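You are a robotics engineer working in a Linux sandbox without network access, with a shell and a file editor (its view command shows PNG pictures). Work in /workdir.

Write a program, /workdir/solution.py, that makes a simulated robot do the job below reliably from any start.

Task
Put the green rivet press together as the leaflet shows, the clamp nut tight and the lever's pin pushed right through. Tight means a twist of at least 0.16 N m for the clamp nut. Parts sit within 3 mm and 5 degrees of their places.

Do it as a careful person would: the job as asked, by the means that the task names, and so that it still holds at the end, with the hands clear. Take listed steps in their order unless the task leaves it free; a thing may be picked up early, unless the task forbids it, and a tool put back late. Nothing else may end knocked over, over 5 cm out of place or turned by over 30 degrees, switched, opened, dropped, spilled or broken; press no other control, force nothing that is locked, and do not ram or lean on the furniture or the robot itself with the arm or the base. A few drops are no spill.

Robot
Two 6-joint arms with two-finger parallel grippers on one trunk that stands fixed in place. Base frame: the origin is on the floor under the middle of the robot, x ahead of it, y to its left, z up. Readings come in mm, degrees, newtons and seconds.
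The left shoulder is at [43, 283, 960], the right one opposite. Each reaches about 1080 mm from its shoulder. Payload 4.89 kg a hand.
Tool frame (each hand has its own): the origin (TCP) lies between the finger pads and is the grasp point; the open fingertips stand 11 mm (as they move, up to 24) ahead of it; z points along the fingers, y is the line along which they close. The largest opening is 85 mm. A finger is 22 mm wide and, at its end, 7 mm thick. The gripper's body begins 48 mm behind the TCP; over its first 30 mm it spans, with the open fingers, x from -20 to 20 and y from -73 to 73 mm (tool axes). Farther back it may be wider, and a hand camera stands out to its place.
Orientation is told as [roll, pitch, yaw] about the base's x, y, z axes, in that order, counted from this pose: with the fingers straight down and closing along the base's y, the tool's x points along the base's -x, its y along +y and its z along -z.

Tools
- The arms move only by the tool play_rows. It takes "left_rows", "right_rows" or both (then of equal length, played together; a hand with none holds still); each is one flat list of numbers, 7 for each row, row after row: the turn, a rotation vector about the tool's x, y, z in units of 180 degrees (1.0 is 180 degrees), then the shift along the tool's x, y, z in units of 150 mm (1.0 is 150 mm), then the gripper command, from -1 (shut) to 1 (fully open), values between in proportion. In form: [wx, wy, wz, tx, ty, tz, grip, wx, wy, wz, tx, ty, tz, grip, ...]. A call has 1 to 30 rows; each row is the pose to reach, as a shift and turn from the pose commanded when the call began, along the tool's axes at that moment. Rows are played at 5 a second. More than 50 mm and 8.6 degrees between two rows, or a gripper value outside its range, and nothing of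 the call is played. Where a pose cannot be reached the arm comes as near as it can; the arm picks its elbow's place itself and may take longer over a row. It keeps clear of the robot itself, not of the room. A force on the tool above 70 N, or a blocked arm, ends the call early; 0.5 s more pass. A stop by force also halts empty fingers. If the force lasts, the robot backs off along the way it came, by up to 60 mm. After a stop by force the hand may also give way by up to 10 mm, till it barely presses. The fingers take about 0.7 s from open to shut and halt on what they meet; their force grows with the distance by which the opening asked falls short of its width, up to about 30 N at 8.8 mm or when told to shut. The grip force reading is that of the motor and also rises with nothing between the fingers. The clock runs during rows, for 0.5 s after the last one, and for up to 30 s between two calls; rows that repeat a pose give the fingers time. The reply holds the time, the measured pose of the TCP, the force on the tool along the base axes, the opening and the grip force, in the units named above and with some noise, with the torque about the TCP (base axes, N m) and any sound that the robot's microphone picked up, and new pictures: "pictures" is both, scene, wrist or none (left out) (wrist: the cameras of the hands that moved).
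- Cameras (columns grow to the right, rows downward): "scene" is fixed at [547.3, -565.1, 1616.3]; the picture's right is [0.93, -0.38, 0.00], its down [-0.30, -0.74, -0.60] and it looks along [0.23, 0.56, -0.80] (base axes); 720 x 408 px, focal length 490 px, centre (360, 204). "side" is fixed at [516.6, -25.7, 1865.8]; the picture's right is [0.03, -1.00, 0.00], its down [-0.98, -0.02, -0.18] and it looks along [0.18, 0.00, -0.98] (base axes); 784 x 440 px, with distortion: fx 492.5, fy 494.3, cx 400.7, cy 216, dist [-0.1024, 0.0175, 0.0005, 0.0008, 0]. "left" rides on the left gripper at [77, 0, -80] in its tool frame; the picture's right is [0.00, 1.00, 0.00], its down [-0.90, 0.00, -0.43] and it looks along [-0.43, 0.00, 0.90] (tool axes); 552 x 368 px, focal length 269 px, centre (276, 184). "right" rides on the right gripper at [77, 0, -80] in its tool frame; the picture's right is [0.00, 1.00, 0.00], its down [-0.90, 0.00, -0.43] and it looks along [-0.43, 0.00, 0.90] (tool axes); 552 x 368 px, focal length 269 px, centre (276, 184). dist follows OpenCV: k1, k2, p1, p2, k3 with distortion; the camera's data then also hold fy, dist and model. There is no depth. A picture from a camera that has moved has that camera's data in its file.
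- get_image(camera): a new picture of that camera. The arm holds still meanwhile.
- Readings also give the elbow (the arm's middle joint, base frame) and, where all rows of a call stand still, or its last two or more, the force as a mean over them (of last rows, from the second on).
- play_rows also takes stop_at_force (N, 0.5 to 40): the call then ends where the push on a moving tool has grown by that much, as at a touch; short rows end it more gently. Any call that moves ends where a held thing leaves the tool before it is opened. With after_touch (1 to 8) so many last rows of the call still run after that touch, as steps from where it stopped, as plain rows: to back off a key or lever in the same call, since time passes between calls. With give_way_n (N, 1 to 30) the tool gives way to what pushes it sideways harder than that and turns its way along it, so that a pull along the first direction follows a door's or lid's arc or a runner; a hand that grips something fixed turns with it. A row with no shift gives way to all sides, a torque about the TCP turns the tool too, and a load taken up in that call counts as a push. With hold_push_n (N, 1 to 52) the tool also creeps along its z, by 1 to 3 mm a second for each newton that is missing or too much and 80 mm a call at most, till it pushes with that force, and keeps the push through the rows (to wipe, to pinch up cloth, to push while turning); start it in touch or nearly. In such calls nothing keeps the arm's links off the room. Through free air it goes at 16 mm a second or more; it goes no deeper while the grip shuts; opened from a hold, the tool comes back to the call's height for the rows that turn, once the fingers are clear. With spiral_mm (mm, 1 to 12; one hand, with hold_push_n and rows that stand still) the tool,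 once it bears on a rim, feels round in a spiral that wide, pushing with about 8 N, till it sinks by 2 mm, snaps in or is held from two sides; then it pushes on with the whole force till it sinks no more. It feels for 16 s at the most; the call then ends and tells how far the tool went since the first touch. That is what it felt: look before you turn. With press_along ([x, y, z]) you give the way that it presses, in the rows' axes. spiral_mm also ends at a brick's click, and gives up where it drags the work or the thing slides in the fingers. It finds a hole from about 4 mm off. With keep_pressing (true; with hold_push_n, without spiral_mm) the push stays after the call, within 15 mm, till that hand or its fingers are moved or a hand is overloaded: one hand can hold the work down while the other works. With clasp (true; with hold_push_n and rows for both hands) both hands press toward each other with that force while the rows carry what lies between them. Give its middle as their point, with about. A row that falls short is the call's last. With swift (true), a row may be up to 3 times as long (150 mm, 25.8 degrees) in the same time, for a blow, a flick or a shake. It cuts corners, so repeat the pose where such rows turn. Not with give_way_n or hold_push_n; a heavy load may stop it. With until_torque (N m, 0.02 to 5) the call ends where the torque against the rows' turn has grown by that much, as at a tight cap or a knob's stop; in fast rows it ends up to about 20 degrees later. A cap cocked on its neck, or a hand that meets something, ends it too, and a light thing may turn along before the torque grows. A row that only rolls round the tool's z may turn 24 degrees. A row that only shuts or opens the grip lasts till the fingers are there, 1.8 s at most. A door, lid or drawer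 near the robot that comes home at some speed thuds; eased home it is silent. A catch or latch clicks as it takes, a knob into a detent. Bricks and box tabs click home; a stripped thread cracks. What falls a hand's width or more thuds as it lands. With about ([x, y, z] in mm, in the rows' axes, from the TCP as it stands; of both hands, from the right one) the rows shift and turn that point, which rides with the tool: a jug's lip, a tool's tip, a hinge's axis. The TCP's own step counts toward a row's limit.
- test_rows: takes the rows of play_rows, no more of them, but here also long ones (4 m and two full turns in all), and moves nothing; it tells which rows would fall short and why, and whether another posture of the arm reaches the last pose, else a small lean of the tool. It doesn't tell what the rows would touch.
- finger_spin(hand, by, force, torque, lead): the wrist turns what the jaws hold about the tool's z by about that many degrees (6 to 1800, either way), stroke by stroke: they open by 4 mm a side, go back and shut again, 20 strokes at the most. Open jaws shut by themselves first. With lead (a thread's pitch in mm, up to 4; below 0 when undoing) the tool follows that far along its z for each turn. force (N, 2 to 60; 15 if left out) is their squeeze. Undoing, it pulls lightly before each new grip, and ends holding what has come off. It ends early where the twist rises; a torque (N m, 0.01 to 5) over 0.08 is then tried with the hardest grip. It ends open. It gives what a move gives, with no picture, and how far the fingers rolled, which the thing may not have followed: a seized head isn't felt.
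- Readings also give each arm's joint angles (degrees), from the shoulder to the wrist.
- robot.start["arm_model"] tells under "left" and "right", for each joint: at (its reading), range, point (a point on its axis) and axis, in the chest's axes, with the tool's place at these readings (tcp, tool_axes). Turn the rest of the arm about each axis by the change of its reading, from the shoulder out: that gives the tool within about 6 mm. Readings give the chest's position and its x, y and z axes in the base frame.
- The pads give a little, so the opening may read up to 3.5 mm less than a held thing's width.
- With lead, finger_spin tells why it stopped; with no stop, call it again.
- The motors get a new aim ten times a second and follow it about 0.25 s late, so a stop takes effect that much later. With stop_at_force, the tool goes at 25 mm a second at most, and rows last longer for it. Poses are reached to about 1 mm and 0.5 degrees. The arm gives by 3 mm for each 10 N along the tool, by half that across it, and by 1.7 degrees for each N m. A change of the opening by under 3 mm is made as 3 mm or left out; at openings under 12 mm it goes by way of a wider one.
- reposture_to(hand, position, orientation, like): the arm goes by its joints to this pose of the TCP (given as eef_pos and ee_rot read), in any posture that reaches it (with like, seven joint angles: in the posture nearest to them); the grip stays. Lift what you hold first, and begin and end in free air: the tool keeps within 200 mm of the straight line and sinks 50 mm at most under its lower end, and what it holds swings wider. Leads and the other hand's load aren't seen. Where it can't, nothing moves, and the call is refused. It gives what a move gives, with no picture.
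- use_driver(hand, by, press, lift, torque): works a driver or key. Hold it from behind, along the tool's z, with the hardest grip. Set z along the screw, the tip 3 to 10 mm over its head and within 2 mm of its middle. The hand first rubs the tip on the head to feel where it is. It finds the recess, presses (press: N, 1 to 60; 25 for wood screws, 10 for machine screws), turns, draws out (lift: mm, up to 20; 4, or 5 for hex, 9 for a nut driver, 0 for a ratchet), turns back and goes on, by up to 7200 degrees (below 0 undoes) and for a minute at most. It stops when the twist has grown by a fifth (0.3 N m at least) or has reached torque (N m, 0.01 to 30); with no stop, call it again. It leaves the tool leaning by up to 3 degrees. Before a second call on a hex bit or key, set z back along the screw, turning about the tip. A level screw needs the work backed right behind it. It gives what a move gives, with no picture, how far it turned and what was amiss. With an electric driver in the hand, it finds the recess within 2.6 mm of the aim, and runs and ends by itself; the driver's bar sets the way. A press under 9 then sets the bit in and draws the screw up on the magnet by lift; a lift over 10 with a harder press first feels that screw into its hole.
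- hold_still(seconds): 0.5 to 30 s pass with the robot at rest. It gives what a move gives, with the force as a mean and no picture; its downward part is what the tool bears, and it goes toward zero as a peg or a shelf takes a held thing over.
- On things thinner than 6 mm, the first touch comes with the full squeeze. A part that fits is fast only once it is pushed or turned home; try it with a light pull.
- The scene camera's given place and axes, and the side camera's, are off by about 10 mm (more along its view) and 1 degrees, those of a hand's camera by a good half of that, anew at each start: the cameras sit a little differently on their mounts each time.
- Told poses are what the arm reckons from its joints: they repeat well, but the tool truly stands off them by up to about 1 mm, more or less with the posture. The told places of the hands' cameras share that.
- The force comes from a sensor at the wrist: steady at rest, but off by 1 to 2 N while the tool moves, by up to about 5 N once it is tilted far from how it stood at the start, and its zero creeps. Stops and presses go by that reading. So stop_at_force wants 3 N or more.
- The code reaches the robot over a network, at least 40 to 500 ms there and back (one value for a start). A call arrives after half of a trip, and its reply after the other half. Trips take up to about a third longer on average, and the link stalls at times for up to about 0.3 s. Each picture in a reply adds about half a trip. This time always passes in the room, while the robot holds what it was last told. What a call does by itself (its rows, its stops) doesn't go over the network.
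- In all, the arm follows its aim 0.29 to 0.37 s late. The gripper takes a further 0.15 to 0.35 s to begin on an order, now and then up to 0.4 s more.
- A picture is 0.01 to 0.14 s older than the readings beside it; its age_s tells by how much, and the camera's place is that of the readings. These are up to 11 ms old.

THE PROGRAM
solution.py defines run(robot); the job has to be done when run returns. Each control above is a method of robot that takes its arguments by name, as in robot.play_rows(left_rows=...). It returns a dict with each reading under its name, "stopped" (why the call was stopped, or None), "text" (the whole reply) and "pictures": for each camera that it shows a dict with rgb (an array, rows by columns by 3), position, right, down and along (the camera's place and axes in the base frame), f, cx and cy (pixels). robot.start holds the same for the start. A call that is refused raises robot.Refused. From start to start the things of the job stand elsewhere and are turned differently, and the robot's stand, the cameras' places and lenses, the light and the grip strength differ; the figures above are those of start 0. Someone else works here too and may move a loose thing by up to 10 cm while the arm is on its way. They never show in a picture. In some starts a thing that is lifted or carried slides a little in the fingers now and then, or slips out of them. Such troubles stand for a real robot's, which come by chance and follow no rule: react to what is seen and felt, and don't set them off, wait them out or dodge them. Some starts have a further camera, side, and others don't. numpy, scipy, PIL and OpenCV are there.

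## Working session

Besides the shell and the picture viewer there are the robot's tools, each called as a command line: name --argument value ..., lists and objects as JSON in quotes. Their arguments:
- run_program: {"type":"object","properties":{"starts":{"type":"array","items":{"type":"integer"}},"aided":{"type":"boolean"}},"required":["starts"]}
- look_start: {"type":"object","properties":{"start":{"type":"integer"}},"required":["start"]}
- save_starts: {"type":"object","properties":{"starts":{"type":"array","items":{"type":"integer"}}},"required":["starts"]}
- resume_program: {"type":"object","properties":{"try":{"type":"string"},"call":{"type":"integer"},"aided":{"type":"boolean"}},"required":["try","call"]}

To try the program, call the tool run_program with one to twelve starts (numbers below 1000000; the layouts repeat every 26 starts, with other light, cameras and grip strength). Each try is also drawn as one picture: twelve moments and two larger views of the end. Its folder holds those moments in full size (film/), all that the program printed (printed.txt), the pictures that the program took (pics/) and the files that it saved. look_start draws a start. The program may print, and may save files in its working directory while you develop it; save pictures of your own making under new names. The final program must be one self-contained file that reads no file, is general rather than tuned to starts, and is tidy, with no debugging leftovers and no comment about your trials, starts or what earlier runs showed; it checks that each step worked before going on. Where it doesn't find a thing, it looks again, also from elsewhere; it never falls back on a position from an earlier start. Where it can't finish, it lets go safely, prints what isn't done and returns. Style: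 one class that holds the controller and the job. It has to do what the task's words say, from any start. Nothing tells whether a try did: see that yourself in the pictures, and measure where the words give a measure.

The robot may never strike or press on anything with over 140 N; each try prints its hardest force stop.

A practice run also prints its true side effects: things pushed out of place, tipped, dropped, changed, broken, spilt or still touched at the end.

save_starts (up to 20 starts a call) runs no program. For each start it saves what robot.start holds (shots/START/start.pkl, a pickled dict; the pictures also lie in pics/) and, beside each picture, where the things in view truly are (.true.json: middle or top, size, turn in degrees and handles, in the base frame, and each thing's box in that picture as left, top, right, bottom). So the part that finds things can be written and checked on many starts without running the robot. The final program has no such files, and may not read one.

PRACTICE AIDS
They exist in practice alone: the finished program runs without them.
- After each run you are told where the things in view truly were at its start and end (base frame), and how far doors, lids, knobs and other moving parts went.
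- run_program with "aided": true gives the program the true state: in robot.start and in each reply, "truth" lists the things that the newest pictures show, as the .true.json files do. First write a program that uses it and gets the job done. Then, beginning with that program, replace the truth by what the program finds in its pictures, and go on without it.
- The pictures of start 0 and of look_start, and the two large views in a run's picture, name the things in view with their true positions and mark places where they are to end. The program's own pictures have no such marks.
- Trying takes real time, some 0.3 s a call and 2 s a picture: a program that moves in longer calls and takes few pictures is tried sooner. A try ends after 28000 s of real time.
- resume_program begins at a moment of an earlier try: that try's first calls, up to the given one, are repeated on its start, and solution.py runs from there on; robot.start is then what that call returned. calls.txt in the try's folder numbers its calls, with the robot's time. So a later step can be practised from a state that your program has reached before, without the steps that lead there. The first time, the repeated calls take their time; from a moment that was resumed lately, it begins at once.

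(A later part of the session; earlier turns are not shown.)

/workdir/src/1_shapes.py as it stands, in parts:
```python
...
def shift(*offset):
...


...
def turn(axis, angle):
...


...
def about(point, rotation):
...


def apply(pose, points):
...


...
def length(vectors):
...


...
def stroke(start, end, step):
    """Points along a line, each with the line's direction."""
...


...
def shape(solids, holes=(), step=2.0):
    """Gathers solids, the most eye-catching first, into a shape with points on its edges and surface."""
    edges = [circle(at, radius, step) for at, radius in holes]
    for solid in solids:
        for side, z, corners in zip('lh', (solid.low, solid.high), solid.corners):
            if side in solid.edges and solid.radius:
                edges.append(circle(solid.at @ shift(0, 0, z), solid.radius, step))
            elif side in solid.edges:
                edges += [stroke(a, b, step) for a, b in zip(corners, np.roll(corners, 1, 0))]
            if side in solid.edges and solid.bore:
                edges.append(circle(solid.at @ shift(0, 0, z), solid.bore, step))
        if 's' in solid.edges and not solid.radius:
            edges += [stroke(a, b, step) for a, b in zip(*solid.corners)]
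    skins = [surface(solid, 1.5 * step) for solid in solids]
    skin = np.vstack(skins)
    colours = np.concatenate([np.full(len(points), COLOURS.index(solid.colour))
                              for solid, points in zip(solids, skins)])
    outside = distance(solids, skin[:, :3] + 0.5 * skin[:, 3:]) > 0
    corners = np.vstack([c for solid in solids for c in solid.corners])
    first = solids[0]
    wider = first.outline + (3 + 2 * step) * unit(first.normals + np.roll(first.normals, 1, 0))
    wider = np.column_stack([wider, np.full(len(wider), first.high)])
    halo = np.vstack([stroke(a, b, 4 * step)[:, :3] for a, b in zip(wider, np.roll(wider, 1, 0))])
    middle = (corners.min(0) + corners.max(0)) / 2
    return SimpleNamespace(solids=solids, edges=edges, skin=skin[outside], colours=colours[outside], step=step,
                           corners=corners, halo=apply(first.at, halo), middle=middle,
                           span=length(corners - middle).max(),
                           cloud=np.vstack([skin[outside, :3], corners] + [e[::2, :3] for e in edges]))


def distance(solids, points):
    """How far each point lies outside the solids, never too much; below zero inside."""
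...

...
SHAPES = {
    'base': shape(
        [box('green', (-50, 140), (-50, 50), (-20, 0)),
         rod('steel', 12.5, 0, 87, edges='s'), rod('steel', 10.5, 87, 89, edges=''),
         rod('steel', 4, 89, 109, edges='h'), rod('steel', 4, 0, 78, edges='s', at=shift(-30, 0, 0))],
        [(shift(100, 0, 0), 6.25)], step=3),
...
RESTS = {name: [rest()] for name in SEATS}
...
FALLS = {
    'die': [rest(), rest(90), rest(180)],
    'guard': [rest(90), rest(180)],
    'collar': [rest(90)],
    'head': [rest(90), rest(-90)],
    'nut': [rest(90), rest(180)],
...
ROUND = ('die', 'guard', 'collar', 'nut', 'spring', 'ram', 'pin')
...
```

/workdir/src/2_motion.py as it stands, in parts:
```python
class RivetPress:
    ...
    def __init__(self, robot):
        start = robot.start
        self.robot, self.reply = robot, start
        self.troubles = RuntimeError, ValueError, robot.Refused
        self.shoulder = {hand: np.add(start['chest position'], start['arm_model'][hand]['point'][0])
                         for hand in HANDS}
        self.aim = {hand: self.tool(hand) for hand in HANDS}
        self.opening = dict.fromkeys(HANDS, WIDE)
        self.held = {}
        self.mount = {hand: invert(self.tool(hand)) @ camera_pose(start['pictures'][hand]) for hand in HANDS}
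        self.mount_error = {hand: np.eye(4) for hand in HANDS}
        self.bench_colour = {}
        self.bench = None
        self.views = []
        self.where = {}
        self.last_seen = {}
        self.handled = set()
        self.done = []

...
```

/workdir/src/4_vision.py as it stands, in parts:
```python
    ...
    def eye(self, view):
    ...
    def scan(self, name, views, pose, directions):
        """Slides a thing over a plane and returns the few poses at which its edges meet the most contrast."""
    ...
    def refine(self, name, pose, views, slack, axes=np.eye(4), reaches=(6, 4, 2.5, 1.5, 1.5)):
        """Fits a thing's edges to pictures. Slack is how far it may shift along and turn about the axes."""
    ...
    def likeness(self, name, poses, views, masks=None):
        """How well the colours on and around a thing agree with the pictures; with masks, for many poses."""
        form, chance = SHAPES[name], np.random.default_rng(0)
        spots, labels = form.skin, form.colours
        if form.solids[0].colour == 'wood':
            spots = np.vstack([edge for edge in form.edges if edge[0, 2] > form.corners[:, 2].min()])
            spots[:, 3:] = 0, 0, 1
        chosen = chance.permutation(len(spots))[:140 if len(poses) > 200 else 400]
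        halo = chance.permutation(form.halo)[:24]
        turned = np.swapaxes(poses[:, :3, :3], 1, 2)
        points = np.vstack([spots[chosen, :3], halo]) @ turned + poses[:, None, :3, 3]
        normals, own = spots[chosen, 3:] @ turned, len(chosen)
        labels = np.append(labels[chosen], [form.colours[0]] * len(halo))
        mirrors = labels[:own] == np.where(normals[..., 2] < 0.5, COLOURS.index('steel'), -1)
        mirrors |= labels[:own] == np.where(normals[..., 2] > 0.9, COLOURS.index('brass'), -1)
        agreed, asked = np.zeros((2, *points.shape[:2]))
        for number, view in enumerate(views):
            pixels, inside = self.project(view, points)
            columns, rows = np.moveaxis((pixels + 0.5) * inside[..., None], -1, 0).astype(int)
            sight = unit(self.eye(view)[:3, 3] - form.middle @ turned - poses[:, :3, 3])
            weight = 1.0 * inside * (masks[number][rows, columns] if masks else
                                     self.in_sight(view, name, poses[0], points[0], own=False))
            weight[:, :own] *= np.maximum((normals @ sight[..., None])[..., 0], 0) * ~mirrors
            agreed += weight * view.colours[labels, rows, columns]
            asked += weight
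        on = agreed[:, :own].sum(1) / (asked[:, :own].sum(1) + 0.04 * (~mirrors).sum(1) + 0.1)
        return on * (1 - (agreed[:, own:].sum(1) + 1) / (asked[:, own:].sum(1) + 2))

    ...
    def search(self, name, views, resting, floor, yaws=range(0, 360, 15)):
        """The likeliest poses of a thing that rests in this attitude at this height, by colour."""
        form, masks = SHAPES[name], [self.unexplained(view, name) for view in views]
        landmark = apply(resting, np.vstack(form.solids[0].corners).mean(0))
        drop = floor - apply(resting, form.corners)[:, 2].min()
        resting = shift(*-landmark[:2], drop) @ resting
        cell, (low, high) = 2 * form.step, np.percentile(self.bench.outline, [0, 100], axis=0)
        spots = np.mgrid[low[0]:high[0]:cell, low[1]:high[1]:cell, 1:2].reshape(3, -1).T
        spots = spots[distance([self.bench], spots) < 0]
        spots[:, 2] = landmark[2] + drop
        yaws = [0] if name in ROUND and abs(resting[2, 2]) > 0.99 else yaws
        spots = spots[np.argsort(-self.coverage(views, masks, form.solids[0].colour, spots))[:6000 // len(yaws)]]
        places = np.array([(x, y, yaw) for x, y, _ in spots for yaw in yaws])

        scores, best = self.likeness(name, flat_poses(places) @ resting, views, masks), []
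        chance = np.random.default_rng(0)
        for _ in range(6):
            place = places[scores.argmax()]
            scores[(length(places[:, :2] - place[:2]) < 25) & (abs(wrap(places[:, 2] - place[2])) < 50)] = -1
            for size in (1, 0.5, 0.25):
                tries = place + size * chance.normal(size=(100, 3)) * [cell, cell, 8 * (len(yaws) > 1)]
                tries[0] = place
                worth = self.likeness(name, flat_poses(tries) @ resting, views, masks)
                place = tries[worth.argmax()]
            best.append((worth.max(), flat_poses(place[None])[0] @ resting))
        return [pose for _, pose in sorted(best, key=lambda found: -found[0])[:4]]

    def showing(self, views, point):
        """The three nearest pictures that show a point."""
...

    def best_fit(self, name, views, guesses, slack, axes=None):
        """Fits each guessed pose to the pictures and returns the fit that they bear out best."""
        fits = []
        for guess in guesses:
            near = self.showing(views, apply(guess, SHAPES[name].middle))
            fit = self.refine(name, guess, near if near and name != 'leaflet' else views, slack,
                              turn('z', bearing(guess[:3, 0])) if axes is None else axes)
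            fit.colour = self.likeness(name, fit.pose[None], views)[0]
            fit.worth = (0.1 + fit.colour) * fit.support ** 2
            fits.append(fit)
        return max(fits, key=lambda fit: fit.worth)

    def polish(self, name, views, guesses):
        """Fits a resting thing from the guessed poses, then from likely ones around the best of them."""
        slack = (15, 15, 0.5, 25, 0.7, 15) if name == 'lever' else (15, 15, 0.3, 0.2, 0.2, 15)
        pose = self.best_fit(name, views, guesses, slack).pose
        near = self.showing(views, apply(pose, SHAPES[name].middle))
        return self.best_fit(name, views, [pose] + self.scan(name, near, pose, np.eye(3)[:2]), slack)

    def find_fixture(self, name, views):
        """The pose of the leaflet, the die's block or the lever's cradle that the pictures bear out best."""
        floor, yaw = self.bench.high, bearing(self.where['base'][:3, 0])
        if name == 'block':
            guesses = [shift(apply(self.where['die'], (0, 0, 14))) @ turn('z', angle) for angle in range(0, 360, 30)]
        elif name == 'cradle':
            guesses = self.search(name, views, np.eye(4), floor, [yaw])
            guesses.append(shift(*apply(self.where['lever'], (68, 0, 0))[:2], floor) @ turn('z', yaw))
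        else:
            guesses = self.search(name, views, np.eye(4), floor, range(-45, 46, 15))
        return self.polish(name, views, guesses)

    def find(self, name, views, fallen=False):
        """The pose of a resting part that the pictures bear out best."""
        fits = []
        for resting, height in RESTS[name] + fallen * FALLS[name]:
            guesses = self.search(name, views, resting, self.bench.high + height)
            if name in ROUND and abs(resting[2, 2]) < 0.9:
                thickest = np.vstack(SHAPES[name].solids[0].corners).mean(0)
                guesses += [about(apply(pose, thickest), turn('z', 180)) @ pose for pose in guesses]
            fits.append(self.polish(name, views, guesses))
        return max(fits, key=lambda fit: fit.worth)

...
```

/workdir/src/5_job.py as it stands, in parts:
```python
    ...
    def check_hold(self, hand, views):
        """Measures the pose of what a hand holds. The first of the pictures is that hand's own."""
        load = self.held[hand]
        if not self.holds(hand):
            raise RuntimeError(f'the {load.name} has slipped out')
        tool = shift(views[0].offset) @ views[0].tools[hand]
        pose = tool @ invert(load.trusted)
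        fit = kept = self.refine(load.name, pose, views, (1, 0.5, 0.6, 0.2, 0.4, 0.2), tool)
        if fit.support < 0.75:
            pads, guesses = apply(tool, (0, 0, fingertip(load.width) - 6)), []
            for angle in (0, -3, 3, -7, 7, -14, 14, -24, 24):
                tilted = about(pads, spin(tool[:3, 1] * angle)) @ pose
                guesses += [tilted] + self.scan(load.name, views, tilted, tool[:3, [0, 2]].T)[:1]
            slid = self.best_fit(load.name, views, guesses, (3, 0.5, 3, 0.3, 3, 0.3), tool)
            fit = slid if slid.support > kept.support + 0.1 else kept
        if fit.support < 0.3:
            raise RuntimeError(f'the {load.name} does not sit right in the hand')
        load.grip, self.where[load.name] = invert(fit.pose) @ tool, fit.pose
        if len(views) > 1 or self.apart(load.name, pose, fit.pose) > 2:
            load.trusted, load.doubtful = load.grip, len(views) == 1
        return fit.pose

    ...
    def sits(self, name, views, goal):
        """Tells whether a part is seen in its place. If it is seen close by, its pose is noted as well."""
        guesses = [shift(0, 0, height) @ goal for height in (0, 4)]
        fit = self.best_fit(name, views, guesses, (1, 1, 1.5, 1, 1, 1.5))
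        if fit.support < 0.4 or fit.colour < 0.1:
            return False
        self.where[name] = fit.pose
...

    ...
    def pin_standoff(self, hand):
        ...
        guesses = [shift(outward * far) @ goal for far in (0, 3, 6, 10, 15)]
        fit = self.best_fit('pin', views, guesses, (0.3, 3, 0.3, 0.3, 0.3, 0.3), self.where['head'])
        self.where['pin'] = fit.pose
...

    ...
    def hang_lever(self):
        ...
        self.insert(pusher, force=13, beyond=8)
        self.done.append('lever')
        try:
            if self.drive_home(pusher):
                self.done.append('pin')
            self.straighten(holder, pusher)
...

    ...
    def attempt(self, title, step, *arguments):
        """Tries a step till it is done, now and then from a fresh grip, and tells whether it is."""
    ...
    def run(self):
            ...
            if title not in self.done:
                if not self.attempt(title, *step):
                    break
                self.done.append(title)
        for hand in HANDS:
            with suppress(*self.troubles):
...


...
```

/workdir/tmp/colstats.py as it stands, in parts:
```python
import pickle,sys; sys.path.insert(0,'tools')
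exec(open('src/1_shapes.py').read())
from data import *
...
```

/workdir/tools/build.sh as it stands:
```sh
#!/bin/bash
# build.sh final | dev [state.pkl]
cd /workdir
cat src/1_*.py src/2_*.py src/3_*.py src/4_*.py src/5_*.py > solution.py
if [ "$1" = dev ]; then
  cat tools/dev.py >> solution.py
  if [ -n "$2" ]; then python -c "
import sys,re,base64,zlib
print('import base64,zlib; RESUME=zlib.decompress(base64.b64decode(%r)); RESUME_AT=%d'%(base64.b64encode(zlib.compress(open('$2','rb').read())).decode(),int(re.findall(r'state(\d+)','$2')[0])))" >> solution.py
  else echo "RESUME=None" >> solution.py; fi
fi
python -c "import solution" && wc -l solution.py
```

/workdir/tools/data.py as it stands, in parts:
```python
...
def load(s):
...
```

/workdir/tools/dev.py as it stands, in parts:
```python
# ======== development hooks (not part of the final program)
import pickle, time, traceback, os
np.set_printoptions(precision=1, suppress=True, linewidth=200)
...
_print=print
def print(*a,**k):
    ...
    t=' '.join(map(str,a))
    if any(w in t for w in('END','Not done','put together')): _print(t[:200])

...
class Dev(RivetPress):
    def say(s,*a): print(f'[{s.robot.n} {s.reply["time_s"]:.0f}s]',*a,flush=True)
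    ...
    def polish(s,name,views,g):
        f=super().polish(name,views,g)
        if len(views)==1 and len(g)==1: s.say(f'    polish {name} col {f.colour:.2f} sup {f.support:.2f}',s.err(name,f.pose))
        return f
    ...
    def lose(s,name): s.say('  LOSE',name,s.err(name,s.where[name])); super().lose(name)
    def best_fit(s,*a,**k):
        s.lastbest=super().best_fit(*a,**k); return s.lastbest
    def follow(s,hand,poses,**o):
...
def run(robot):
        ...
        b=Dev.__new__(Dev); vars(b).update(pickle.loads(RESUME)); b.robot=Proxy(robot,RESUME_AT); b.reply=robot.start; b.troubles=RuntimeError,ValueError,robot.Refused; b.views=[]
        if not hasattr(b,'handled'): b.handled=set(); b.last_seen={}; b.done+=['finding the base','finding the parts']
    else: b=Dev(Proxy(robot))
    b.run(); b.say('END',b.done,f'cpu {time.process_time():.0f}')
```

View /workdir/tmp/m.png

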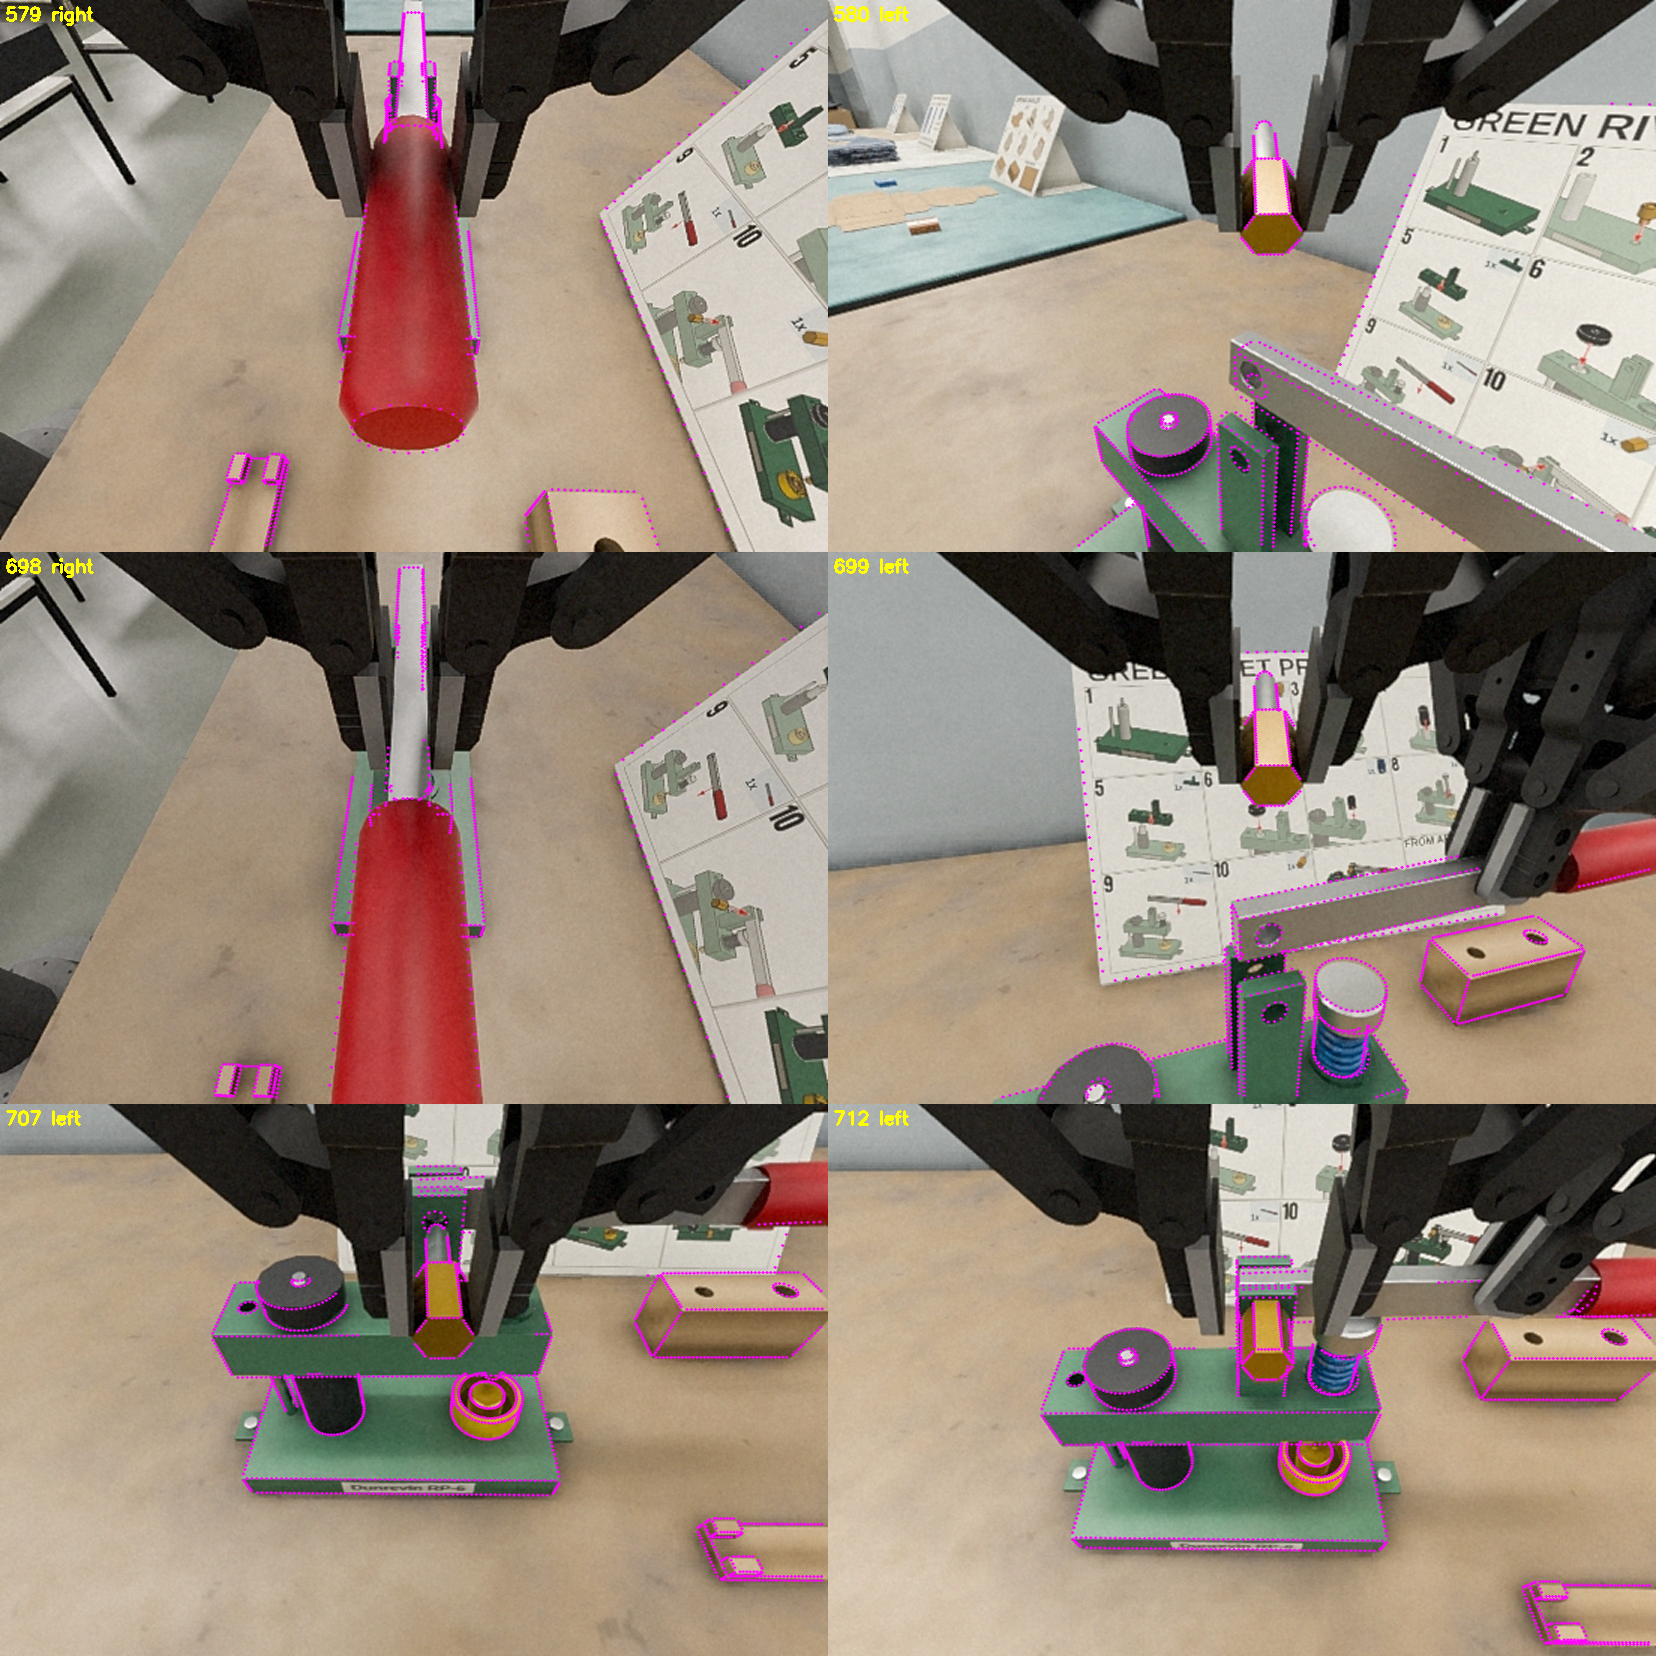

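```bash
cd /workdir && export OMP_NUM_THREADS=1 OPENBLAS_NUM_THREADS=1 && cat > tools/sub.py <<'E'
def sub(f,a,b):
    f='/workdir/'+({'1':'src/1_shapes.py','2':'src/2_motion.py','3':'src/3_planning.py','4':'src/4_vision.py','5':'src/5_job.py','d':'tools/dev.py'}.get(f,f))
    s=open(f).read(); assert s.count(a)==1,(f,s.count(a),a); open(f,'w').write(s.replace(a,b))
E
python - <<'E'
exec(open('/workdir/tools/sub.py').read())
sub('1',"halo = np.vstack([stroke(a, b, 4 * step)[:, :3] for a, b in zip(wider, np.roll(wider, 1, 0))])",
"halo = np.vstack([stroke(a, b, 4 * step) for a, b in zip(wider, np.roll(wider, 1, 0))])\n    halo = np.hstack([apply(first.at, halo[:, :3]), np.cross([0, 0, 1], halo[:, 3:]) @ first.at[:3, :3].T])")
sub('1',"halo=apply(first.at, halo)","halo=halo")
sub('4',"halo = chance.permutation(form.halo)[:24]","halo = chance.permutation(form.halo[abs(form.halo[:, 3:] @ poses[0, 2, :3]) < 0.5, :3])[:24]")
sub('4',"        spots = spots[distance([self.bench], spots) < 0]\n","""        away = np.min([length((spots - shoulder)[:, :2]) for shoulder in self.shoulder.values()], axis=0)
        spots = spots[(distance([self.bench], spots) < 0) & (away < 1000 + form.span)]
""")
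sub('4',"            if name in ROUND and abs(resting[2, 2]) < 0.9:","            if name not in ROUND or abs(resting[2, 2]) < 0.9:")
sub('4',"            guesses = self.search(name, views, np.eye(4), floor, [yaw])\n","""            guesses = [pose @ shift(along, 0, 0) for pose in self.search(name, views, np.eye(4), floor, [yaw])
                       for along in (-24, -12, 0, 12, 24)]
""")
sub('5',"""        fit = kept = self.refine(load.name, pose, views, (1, 0.5, 0.6, 0.2, 0.4, 0.2), tool)
""","""        roll = 6 if load.name == 'lever' and load.width > 20 else 0.2
        fit = kept = self.refine(load.name, pose, views, (1, 0.5, 0.6, roll, 0.4, 0.15 + roll / 3), tool)
""")
sub('5',"(3, 0.5, 3, 0.3, 3, 0.3), tool)","(3, 0.5, 3, roll, 3, 0.15 + roll / 3), tool)")
sub('5',"""                if not self.attempt(title, *step):
                    break
                self.done.append(title)
""","""                if not self.attempt(title, *step):
                    break
                self.done.add(title)
""")
sub('5',"self.done.append('lever')","self.done.add('lever')")
sub('5',"self.done.append('pin')","self.done.add('pin')")
sub('2',"self.done = []","self.done = set()")
sub('d',"""        if not hasattr(b,'handled'): b.handled=set(); b.last_seen={}; b.done+=['finding the base','finding the parts']\n""","")
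sub('d',"b.say('END',b.done,","b.say('END',")
sub('d',"    if any(w in t for w in('END','Not done','put together')): _print(t[:200])","    if any(w in t for w in('END','Not done')): _print(t[:200])")
E
(timeout 560 python tmp/t2.py 4 6 8 10 12 16 18 > tmp/a.txt 2>&1 &  timeout 560 python tmp/t2.py 1 3 5 7 11 13 19 > tmp/b.txt 2>&1; wait); cat tmp/a.txt tmp/b.txt; tools/build.sh dev
```

```text
 4 hea 76/79 lev 81/80 col 60/64 gua 67/79 spr 61/66 nut 61/65 die 39/47 ram 47/67 pin 59/66 blo 52/56 cra 43/72 37s
 6 hea 72/87 lev 71/67 col 67/73 gua 66/89 spr 64/77 nut 61/87 die 33/64 ram 67/76 pin 38/74 blo 52/60 cra 47/73 36s
 8 hea 77/86 lev 89/63 col 56/89 gua 65/94 spr 58/69 nut 70/76 die 24/56 ram 78/83 pin 41/83 blo 49/84 cra 38/76 34s
10 hea 74/84 lev 86/87 col 62/87 gua 65/93 spr 45/71 nut 70/71 die 39/71 ram 51/78 pin 45/67 blo 57/67 cra 44/75 35s
12 hea 62/72 lev 73/79 col 67/93 gua 63/88 spr 54/57 nut 61/66 die 26/71 ram 72/74 pin 38/66 blo 55/71 cra 32/71 33s
16 hea 53/53 lev 88/91 col 58/67 gua 62/79 spr 64/58 nut 60/71 die 38/68 ram 74/70 pin 45/78 blo 51/72 cra 40/79 35s
18 hea 59/85 lev 84/85 col 67/88 gua 69/91 spr 55/68 nut 68/78 die 35/68 ram 57/76 pin 50/78 blo 51/81 cra 41/61 36s
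 1 hea 34/51 **48,-179 lev 87/65 col 61/66 gua 64/61 spr 57/59 nut 66/80 die 36/58 ram 78/81 pin 43/51 blo 52/65 cra 39/46 **13,-0 35s
 3 hea 59/86 lev 84/73 **3,-0 col 60/82 gua 69/83 spr 59/60 nut 78/61 die 30/53 ram 77/75 pin 56/66 blo 52/55 cra 30/64 36s
 5 hea 62/89 lev 83/84 col 63/72 gua 53/34 **3,0 spr 58/70 nut 67/78 die 34/73 ram 75/60 pin 37/64 blo 53/72 cra 43/69 33s
 7 hea 65/86 lev 89/77 col 64/85 gua 64/93 spr 55/63 nut 74/84 die 42/77 ram 87/82 pin 39/78 blo 54/81 cra 36/54 35s
11 hea 42/80 lev 81/76 col 61/77 gua 66/87 spr 43/62 nut 63/80 die 36/72 ram 51/74 pin 40/61 blo 52/69 cra 36/73 32s
13 hea 69/82 lev 84/64 col 66/92 gua 66/91 spr 65/69 nut 63/85 die 27/18 **140,0 ram 67/77 pin 44/71 blo 28/28 **58,-180 cra 47/59 35s
19 hea 47/69 lev 83/76 col 62/53 gua 65/91 spr 51/43 nut 52/76 die 26/63 ram 52/39 pin 33/58 blo 56/59 cra 45/44 34s
1574 solution.py
```

```bash
cd /workdir && export OMP_NUM_THREADS=1 OPENBLAS_NUM_THREADS=1 && python - <<'E'
exec(open('/workdir/tools/sub.py').read())
sub('4','''    def best_fit(self, name, views, guesses, slack, axes=None):
        """Fits each guessed pose to the pictures and returns the fit that they bear out best."""
''','''    def fits(self, name, views, guesses, slack, axes=None):
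        """Fits each guessed pose to the pictures; the fit that they bear out best comes first."""
''')
sub('4','''            fits.append(fit)
        return max(fits, key=lambda fit: fit.worth)
''','''            fits.append(fit)
        return sorted(fits, key=lambda fit: -fit.worth)
''')
sub('4','''        pose = self.best_fit(name, views, guesses, slack).pose
        near = self.showing(views, apply(pose, SHAPES[name].middle))
        return self.best_fit(name, views, [pose] + self.scan(name, near, pose, np.eye(3)[:2]), slack)
''','''        likely = []
        for fit in self.fits(name, views, guesses, slack)[:3]:
            near = self.showing(views, apply(fit.pose, SHAPES[name].middle))
            likely += [fit.pose] + self.scan(name, near, fit.pose, np.eye(3)[:2])
        return self.fits(name, views, likely, slack)[0]
''')
sub('4','''        fits = []
        for resting, height in RESTS[name] + fallen * FALLS[name]:
            guesses = self.search(name, views, resting, self.bench.high + height)
            if name not in ROUND or abs(resting[2, 2]) < 0.9:
                thickest = np.vstack(SHAPES[name].solids[0].corners).mean(0)
                guesses += [about(apply(pose, thickest), turn('z', 180)) @ pose for pose in guesses]
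            fits.append(self.polish(name, views, guesses))
''','''        fits, thickest = [], np.vstack(SHAPES[name].solids[0].corners).mean(0)
        for resting, height in RESTS[name] + fallen * FALLS[name]:
            fits.append(self.polish(name, views, self.search(name, views, resting, self.bench.high + height)))
            if name not in ROUND or abs(resting[2, 2]) < 0.9:
                pose = fits[-1].pose
                fits.append(self.polish(name, views, [about(apply(pose, thickest), turn('z', 180)) @ pose]))
''')
sub('5',"slid = self.best_fit(load.name, views, guesses, (3, 0.5, 3, roll, 3, 0.15 + roll / 3), tool)","slid = self.fits(load.name, views, guesses, (3, 0.5, 3, roll, 3, 0.15 + roll / 3), tool)[0]")
sub('5',"fit = self.best_fit(name, views, guesses, (1, 1, 1.5, 1, 1, 1.5))","fit = self.fits(name, views, guesses, (1, 1, 1.5, 1, 1, 1.5))[0]")
sub('5',"fit = self.best_fit('pin', views, guesses, (0.3, 3, 0.3, 0.3, 0.3, 0.3), self.where['head'])","fit = self.fits('pin', views, guesses, (0.3, 3, 0.3, 0.3, 0.3, 0.3), self.where['head'])[0]")
sub('d',"""    def best_fit(s,*a,**k):
        s.lastbest=super().best_fit(*a,**k); return s.lastbest""","""    def fits(s,*a,**k):
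        r=super().fits(*a,**k); s.lastbest=r[0]; return r""")
sub('d',"if len(views)==1 and len(g)==1: s.say","if sys._getframe(1).f_code.co_name=='pick': s.say")
sub('d',"import pickle, time,","import sys, pickle, time,")
E
(timeout 560 python tmp/t2.py 1 11 5 > tmp/a.txt 2>&1 &  timeout 560 python tmp/t2.py 3 13 19 > tmp/b.txt 2>&1; wait); cat tmp/a.txt tmp/b.txt; tools/build.sh dev
```

```text
 1 hea 40/76 lev 88/65 col 61/66 gua 64/61 spr 57/61 nut 66/80 die 36/58 ram 78/81 pin 43/51 blo 52/65 cra 39/46 **13,-0 47s
11 hea 42/81 lev 81/77 col 61/77 gua 66/87 spr 43/62 nut 63/80 die 36/72 ram 51/74 pin 40/61 blo 52/69 cra 36/73 46s
 5 hea 62/89 lev 83/84 col 63/72 gua 30/79 **87,0 spr 58/70 nut 67/78 die 33/77 ram 75/60 pin 37/64 blo 53/72 cra 43/69 51s
 3 hea 59/85 lev 84/73 **3,-0 col 60/82 gua 69/83 spr 59/60 nut 79/61 die 30/53 ram 77/75 pin 56/67 blo 52/55 cra 30/64 47s
13 hea 69/83 lev 84/64 col 66/92 gua 66/91 spr 65/70 nut 63/85 die 24/53 ram 67/77 pin 36/75 blo 53/66 cra 47/59 46s
19 hea 47/70 lev 83/77 col 62/53 gua 65/91 spr 52/52 nut 52/76 die 26/63 ram 52/39 pin 33/57 blo 56/59 cra 43/48 50s
1575 solution.py
```

run_program --starts '[1,2,3,4,5,6,7,8]' --aided true

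```text
start 1: the program ran to its end; ended at 884 s after 200 calls; force stops 0; side effects: none; picture: runs/025_start1/film.png
truly, at the start (base frame, mm): brass rivet die middle [930.0, -220.0, 793.0], turned -90.0 degrees; die guard middle [762.0, 192.0, 749.0], turned -65.0 degrees; column collar middle [1058.0, 261.0, 770.0], turned 147.0 degrees; press head middle [992.0, 64.0, 786.0], turned 127.0 degrees; return spring middle [876.0, 168.0, 755.0], turned 89.0 degrees; press ram middle [818.0, -293.0, 787.0], turned -124.0 degrees; press lever middle [755.0, -260.0, 758.0], turned -90.0 degrees; pivot pin middle [989.0, -311.0, 748.0], turned -67.0 degrees; clamp nut middle [948.0, 332.0, 748.0], turned -11.0 degrees
truly, at the end (base frame, mm): brass rivet die middle [862.0, -57.0, 771.0], turned -89.0 degrees; die guard middle [762.0, 192.0, 749.0], turned -65.0 degrees; column collar middle [1058.0, 261.0, 770.0], turned 147.0 degrees; press head middle [992.0, 64.0, 786.0], turned 127.0 degrees; return spring middle [876.0, 168.0, 755.0], turned 89.0 degrees; press ram middle [818.0, -293.0, 787.0], turned -124.0 degrees; press lever middle [755.0, -260.0, 758.0], turned -90.0 degrees; pivot pin middle [989.0, -311.0, 748.0], turned -67.0 degrees; clamp nut middle [948.0, 332.0, 748.0], turned -11.0 degrees
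Not done: die, guard, collar, head, nut, tightening, spring, ram, lever, pin
[200 884s] END cpu 430

start 2: the program ran to its end; ended at 1184 s after 445 calls; force stops 0; side effects: none; picture: runs/025_start2/film.png
truly, at the start (base frame, mm): brass rivet die middle [880.0, -170.0, 793.0], turned -90.0 degrees; die guard middle [853.0, 369.0, 749.0], turned -112.0 degrees; column collar middle [672.0, 126.0, 770.0], turned -178.0 degrees; press head middle [714.0, 240.0, 786.0], turned -15.0 degrees; return spring middle [894.0, 134.0, 755.0], turned 82.0 degrees; press ram middle [947.0, -301.0, 787.0], turned 50.0 degrees; press lever middle [776.0, -88.0, 751.0], turned -177.0 degrees; pivot pin middle [865.0, -322.0, 748.0], turned -84.0 degrees; clamp nut middle [951.0, 277.0, 748.0], turned -48.0 degrees
truly, at the end (base frame, mm): brass rivet die middle [790.0, 0.0, 763.0], turned -46.0 degrees; die guard middle [789.0, 1.0, 769.0], turned -153.0 degrees; column collar middle [790.0, 100.0, 790.0], turned 122.0 degrees; press head middle [790.0, 61.0, 866.0], turned -90.0 degrees; return spring middle [722.0, -77.0, 751.0], turned -114.0 degrees; press ram middle [947.0, -301.0, 787.0], turned 50.0 degrees; press lever middle [777.0, -106.0, 751.0], turned 180.0 degrees; pivot pin middle [865.0, -322.0, 748.0], turned -84.0 degrees; clamp nut middle [790.0, 100.0, 858.0], turned -79.0 degrees
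Not done: spring, ram, lever, pin
[445 1184s] END cpu 560

start 3: the program ran to its end; ended at 1207 s after 529 calls; force stops 0; side effects: none; picture: runs/025_start3/film.png
truly, at the start (base frame, mm): brass rivet die middle [880.0, -70.0, 793.0], turned -90.0 degrees; die guard middle [632.0, 390.0, 749.0], turned 24.0 degrees; column collar middle [918.0, 234.0, 770.0], turned -154.0 degrees; press head middle [843.0, 488.0, 786.0], turned 100.0 degrees; return spring middle [706.0, 30.0, 755.0], turned 87.0 degrees; press ram middle [715.0, 246.0, 787.0], turned -3.0 degrees; press lever middle [771.0, -125.0, 751.0], turned -79.0 degrees; pivot pin middle [864.0, -193.0, 748.0], turned -98.0 degrees; clamp nut middle [845.0, 299.0, 748.0], turned -113.0 degrees
truly, at the end (base frame, mm): brass rivet die middle [790.0, 100.0, 763.0], turned -105.0 degrees; die guard middle [790.0, 100.0, 769.0], turned 9.0 degrees; column collar middle [790.0, 199.0, 790.0], turned -65.0 degrees; press head middle [791.0, 160.0, 866.0], turned -89.0 degrees; return spring middle [792.0, 99.0, 864.0], turned 100.0 degrees; press ram middle [791.0, 100.0, 844.0], turned -93.0 degrees; press lever middle [792.0, 32.0, 897.0], turned -90.0 degrees; pivot pin middle [781.0, 135.0, 901.0], turned -89.0 degrees; clamp nut middle [790.0, 200.0, 858.0], turned -100.0 degrees
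[529 1207s] END cpu 173

start 4: the program ran to its end; ended at 1176 s after 512 calls; force stops 0; side effects: none; picture: runs/025_start4/film.png
truly, at the start (base frame, mm): brass rivet die middle [930.0, -220.0, 793.0], turned -90.0 degrees; die guard middle [902.0, 314.0, 749.0], turned 12.0 degrees; column collar middle [672.0, 103.0, 770.0], turned -103.0 degrees; press head middle [805.0, 397.0, 786.0], turned 172.0 degrees; return spring middle [718.0, 22.0, 755.0], turned 168.0 degrees; press ram middle [922.0, -128.0, 787.0], turned 100.0 degrees; press lever middle [816.0, -200.0, 753.0], turned -112.0 degrees; pivot pin middle [789.0, -380.0, 748.0], turned -63.0 degrees; clamp nut middle [1007.0, 191.0, 748.0], turned -28.0 degrees
truly, at the end (base frame, mm): brass rivet die middle [840.0, -50.0, 763.0], turned -45.0 degrees; die guard middle [840.0, -50.0, 769.0], turned 27.0 degrees; column collar middle [840.0, 50.0, 790.0], turned -148.0 degrees; press head middle [841.0, 11.0, 866.0], turned -89.0 degrees; return spring middle [841.0, -49.0, 864.0], turned -123.0 degrees; press ram middle [841.0, -49.0, 844.0], turned 174.0 degrees; press lever middle [844.0, -132.0, 829.0], turned -91.0 degrees; pivot pin middle [831.0, -13.0, 900.0], turned -90.0 degrees; clamp nut middle [840.0, 50.0, 858.0], turned -45.0 degrees
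[512 1176s] END cpu 172

start 5: the program ran to its end; ended at 1396 s after 613 calls; force stops 0; side effects: none; picture: runs/025_start5/film.png
truly, at the start (base frame, mm): brass rivet die middle [880.0, -270.0, 793.0], turned -90.0 degrees; die guard middle [905.0, 139.0, 749.0], turned -94.0 degrees; column collar middle [639.0, -32.0, 770.0], turned 152.0 degrees; press head middle [697.0, 249.0, 786.0], turned -165.0 degrees; return spring middle [791.0, -355.0, 755.0], turned 54.0 degrees; press ram middle [727.0, -331.0, 787.0], turned 54.0 degrees; press lever middle [620.0, -255.0, 751.0], turned 100.0 degrees; pivot pin middle [953.0, -273.0, 748.0], turned -60.0 degrees; clamp nut middle [907.0, -5.0, 748.0], turned 115.0 degrees
truly, at the end (base frame, mm): brass rivet die middle [790.0, -100.0, 763.0], turned -42.0 degrees; die guard middle [790.0, -100.0, 769.0], turned -79.0 degrees; column collar middle [790.0, -1.0, 790.0], turned -161.0 degrees; press head middle [792.0, -40.0, 866.0], turned -88.0 degrees; return spring middle [794.0, -101.0, 864.0], turned 131.0 degrees; press ram middle [794.0, -100.0, 844.0], turned 115.0 degrees; press lever middle [793.0, -167.0, 897.0], turned -90.0 degrees; pivot pin middle [782.0, -65.0, 901.0], turned -88.0 degrees; clamp nut middle [790.0, 0.0, 858.0], turned 116.0 degrees
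[613 1396s] END cpu 194

start 6: the program ran to its end; ended at 1495 s after 618 calls; force stops 0; side effects: none; picture: runs/025_start6/film.png
truly, at the start (base frame, mm): brass rivet die middle [880.0, -220.0, 793.0], turned -90.0 degrees; die guard middle [976.0, 256.0, 749.0], turned -73.0 degrees; column collar middle [964.0, 11.0, 770.0], turned 148.0 degrees; press head middle [744.0, 342.0, 786.0], turned 136.0 degrees; return spring middle [781.0, 157.0, 755.0], turned -45.0 degrees; press ram middle [911.0, -145.0, 787.0], turned 178.0 degrees; press lever middle [730.0, -323.0, 751.0], turned 76.0 degrees; pivot pin middle [890.0, -365.0, 748.0], turned -104.0 degrees; clamp nut middle [885.0, 166.0, 748.0], turned 111.0 degrees
truly, at the end (base frame, mm): brass rivet die middle [790.0, -50.0, 763.0], turned 155.0 degrees; die guard middle [790.0, -50.0, 769.0], turned -25.0 degrees; column collar middle [790.0, 50.0, 790.0], turned 102.0 degrees; press head middle [791.0, 11.0, 866.0], turned -89.0 degrees; return spring middle [792.0, -50.0, 864.0], turned 55.0 degrees; press ram middle [792.0, -49.0, 844.0], turned -106.0 degrees; press lever middle [730.0, -323.0, 751.0], turned 76.0 degrees; pivot pin middle [669.0, -1.0, 748.0], turned -90.0 degrees; clamp nut middle [790.0, 50.0, 858.0], turned 74.0 degrees
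Not done: lever, pin
[618 1495s] END cpu 217

start 7: the program ran to its end; ended at 1699 s after 802 calls; force stops 0; side effects: none; picture: runs/025_start7/film.png
truly, at the start (base frame, mm): brass rivet die middle [880.0, -170.0, 793.0], turned -90.0 degrees; die guard middle [905.0, 435.0, 749.0], turned -14.0 degrees; column collar middle [834.0, 220.0, 770.0], turned 82.0 degrees; press head middle [762.0, 415.0, 786.0], turned 108.0 degrees; return spring middle [1039.0, -196.0, 755.0], turned 91.0 degrees; press ram middle [637.0, -262.0, 787.0], turned 72.0 degrees; press lever middle [725.0, -63.0, 751.0], turned -31.0 degrees; pivot pin middle [958.0, -321.0, 748.0], turned -85.0 degrees; clamp nut middle [856.0, 294.0, 748.0], turned 70.0 degrees
truly, at the end (base frame, mm): brass rivet die middle [790.0, 0.0, 763.0], turned -61.0 degrees; die guard middle [790.0, 1.0, 769.0], turned -74.0 degrees; column collar middle [790.0, 100.0, 790.0], turned 22.0 degrees; press head middle [790.0, 61.0, 866.0], turned -90.0 degrees; return spring middle [789.0, 0.0, 864.0], turned 119.0 degrees; press ram middle [789.0, 0.0, 844.0], turned 177.0 degrees; press lever middle [724.0, -62.0, 751.0], turned -32.0 degrees; pivot pin middle [638.0, 89.0, 748.0], turned -90.0 degrees; clamp nut middle [790.0, 100.0, 858.0], turned 55.0 degrees
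Not done: lever, pin
[802 1699s] END cpu 225

start 8: the program ran to its end; ended at 1505 s after 731 calls; force stops 0; side effects: none; picture: runs/025_start8/film.png
truly, at the start (base frame, mm): brass rivet die middle [880.0, -70.0, 793.0], turned -90.0 degrees; die guard middle [756.0, 591.0, 749.0], turned 3.0 degrees; column collar middle [944.0, -17.0, 770.0], turned 163.0 degrees; press head middle [778.0, 465.0, 786.0], turned -163.0 degrees; return spring middle [931.0, 231.0, 755.0], turned -142.0 degrees; press ram middle [827.0, -1.0, 787.0], turned 177.0 degrees; press lever middle [651.0, 22.0, 751.0], turned 61.0 degrees; pivot pin middle [745.0, -248.0, 748.0], turned -93.0 degrees; clamp nut middle [894.0, 337.0, 748.0], turned 17.0 degrees
truly, at the end (base frame, mm): brass rivet die middle [790.0, 100.0, 763.0], turned -65.0 degrees; die guard middle [790.0, 101.0, 769.0], turned -72.0 degrees; column collar middle [790.0, 200.0, 790.0], turned -167.0 degrees; press head middle [791.0, 160.0, 866.0], turned -90.0 degrees; return spring middle [792.0, 99.0, 864.0], turned -39.0 degrees; press ram middle [792.0, 100.0, 844.0], turned 117.0 degrees; press lever middle [791.0, 33.0, 898.0], turned -90.0 degrees; pivot pin middle [781.0, 136.0, 901.0], turned 91.0 degrees; clamp nut middle [790.0, 200.0, 858.0], turned 78.0 degrees
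[731 1505s] END cpu 195
```

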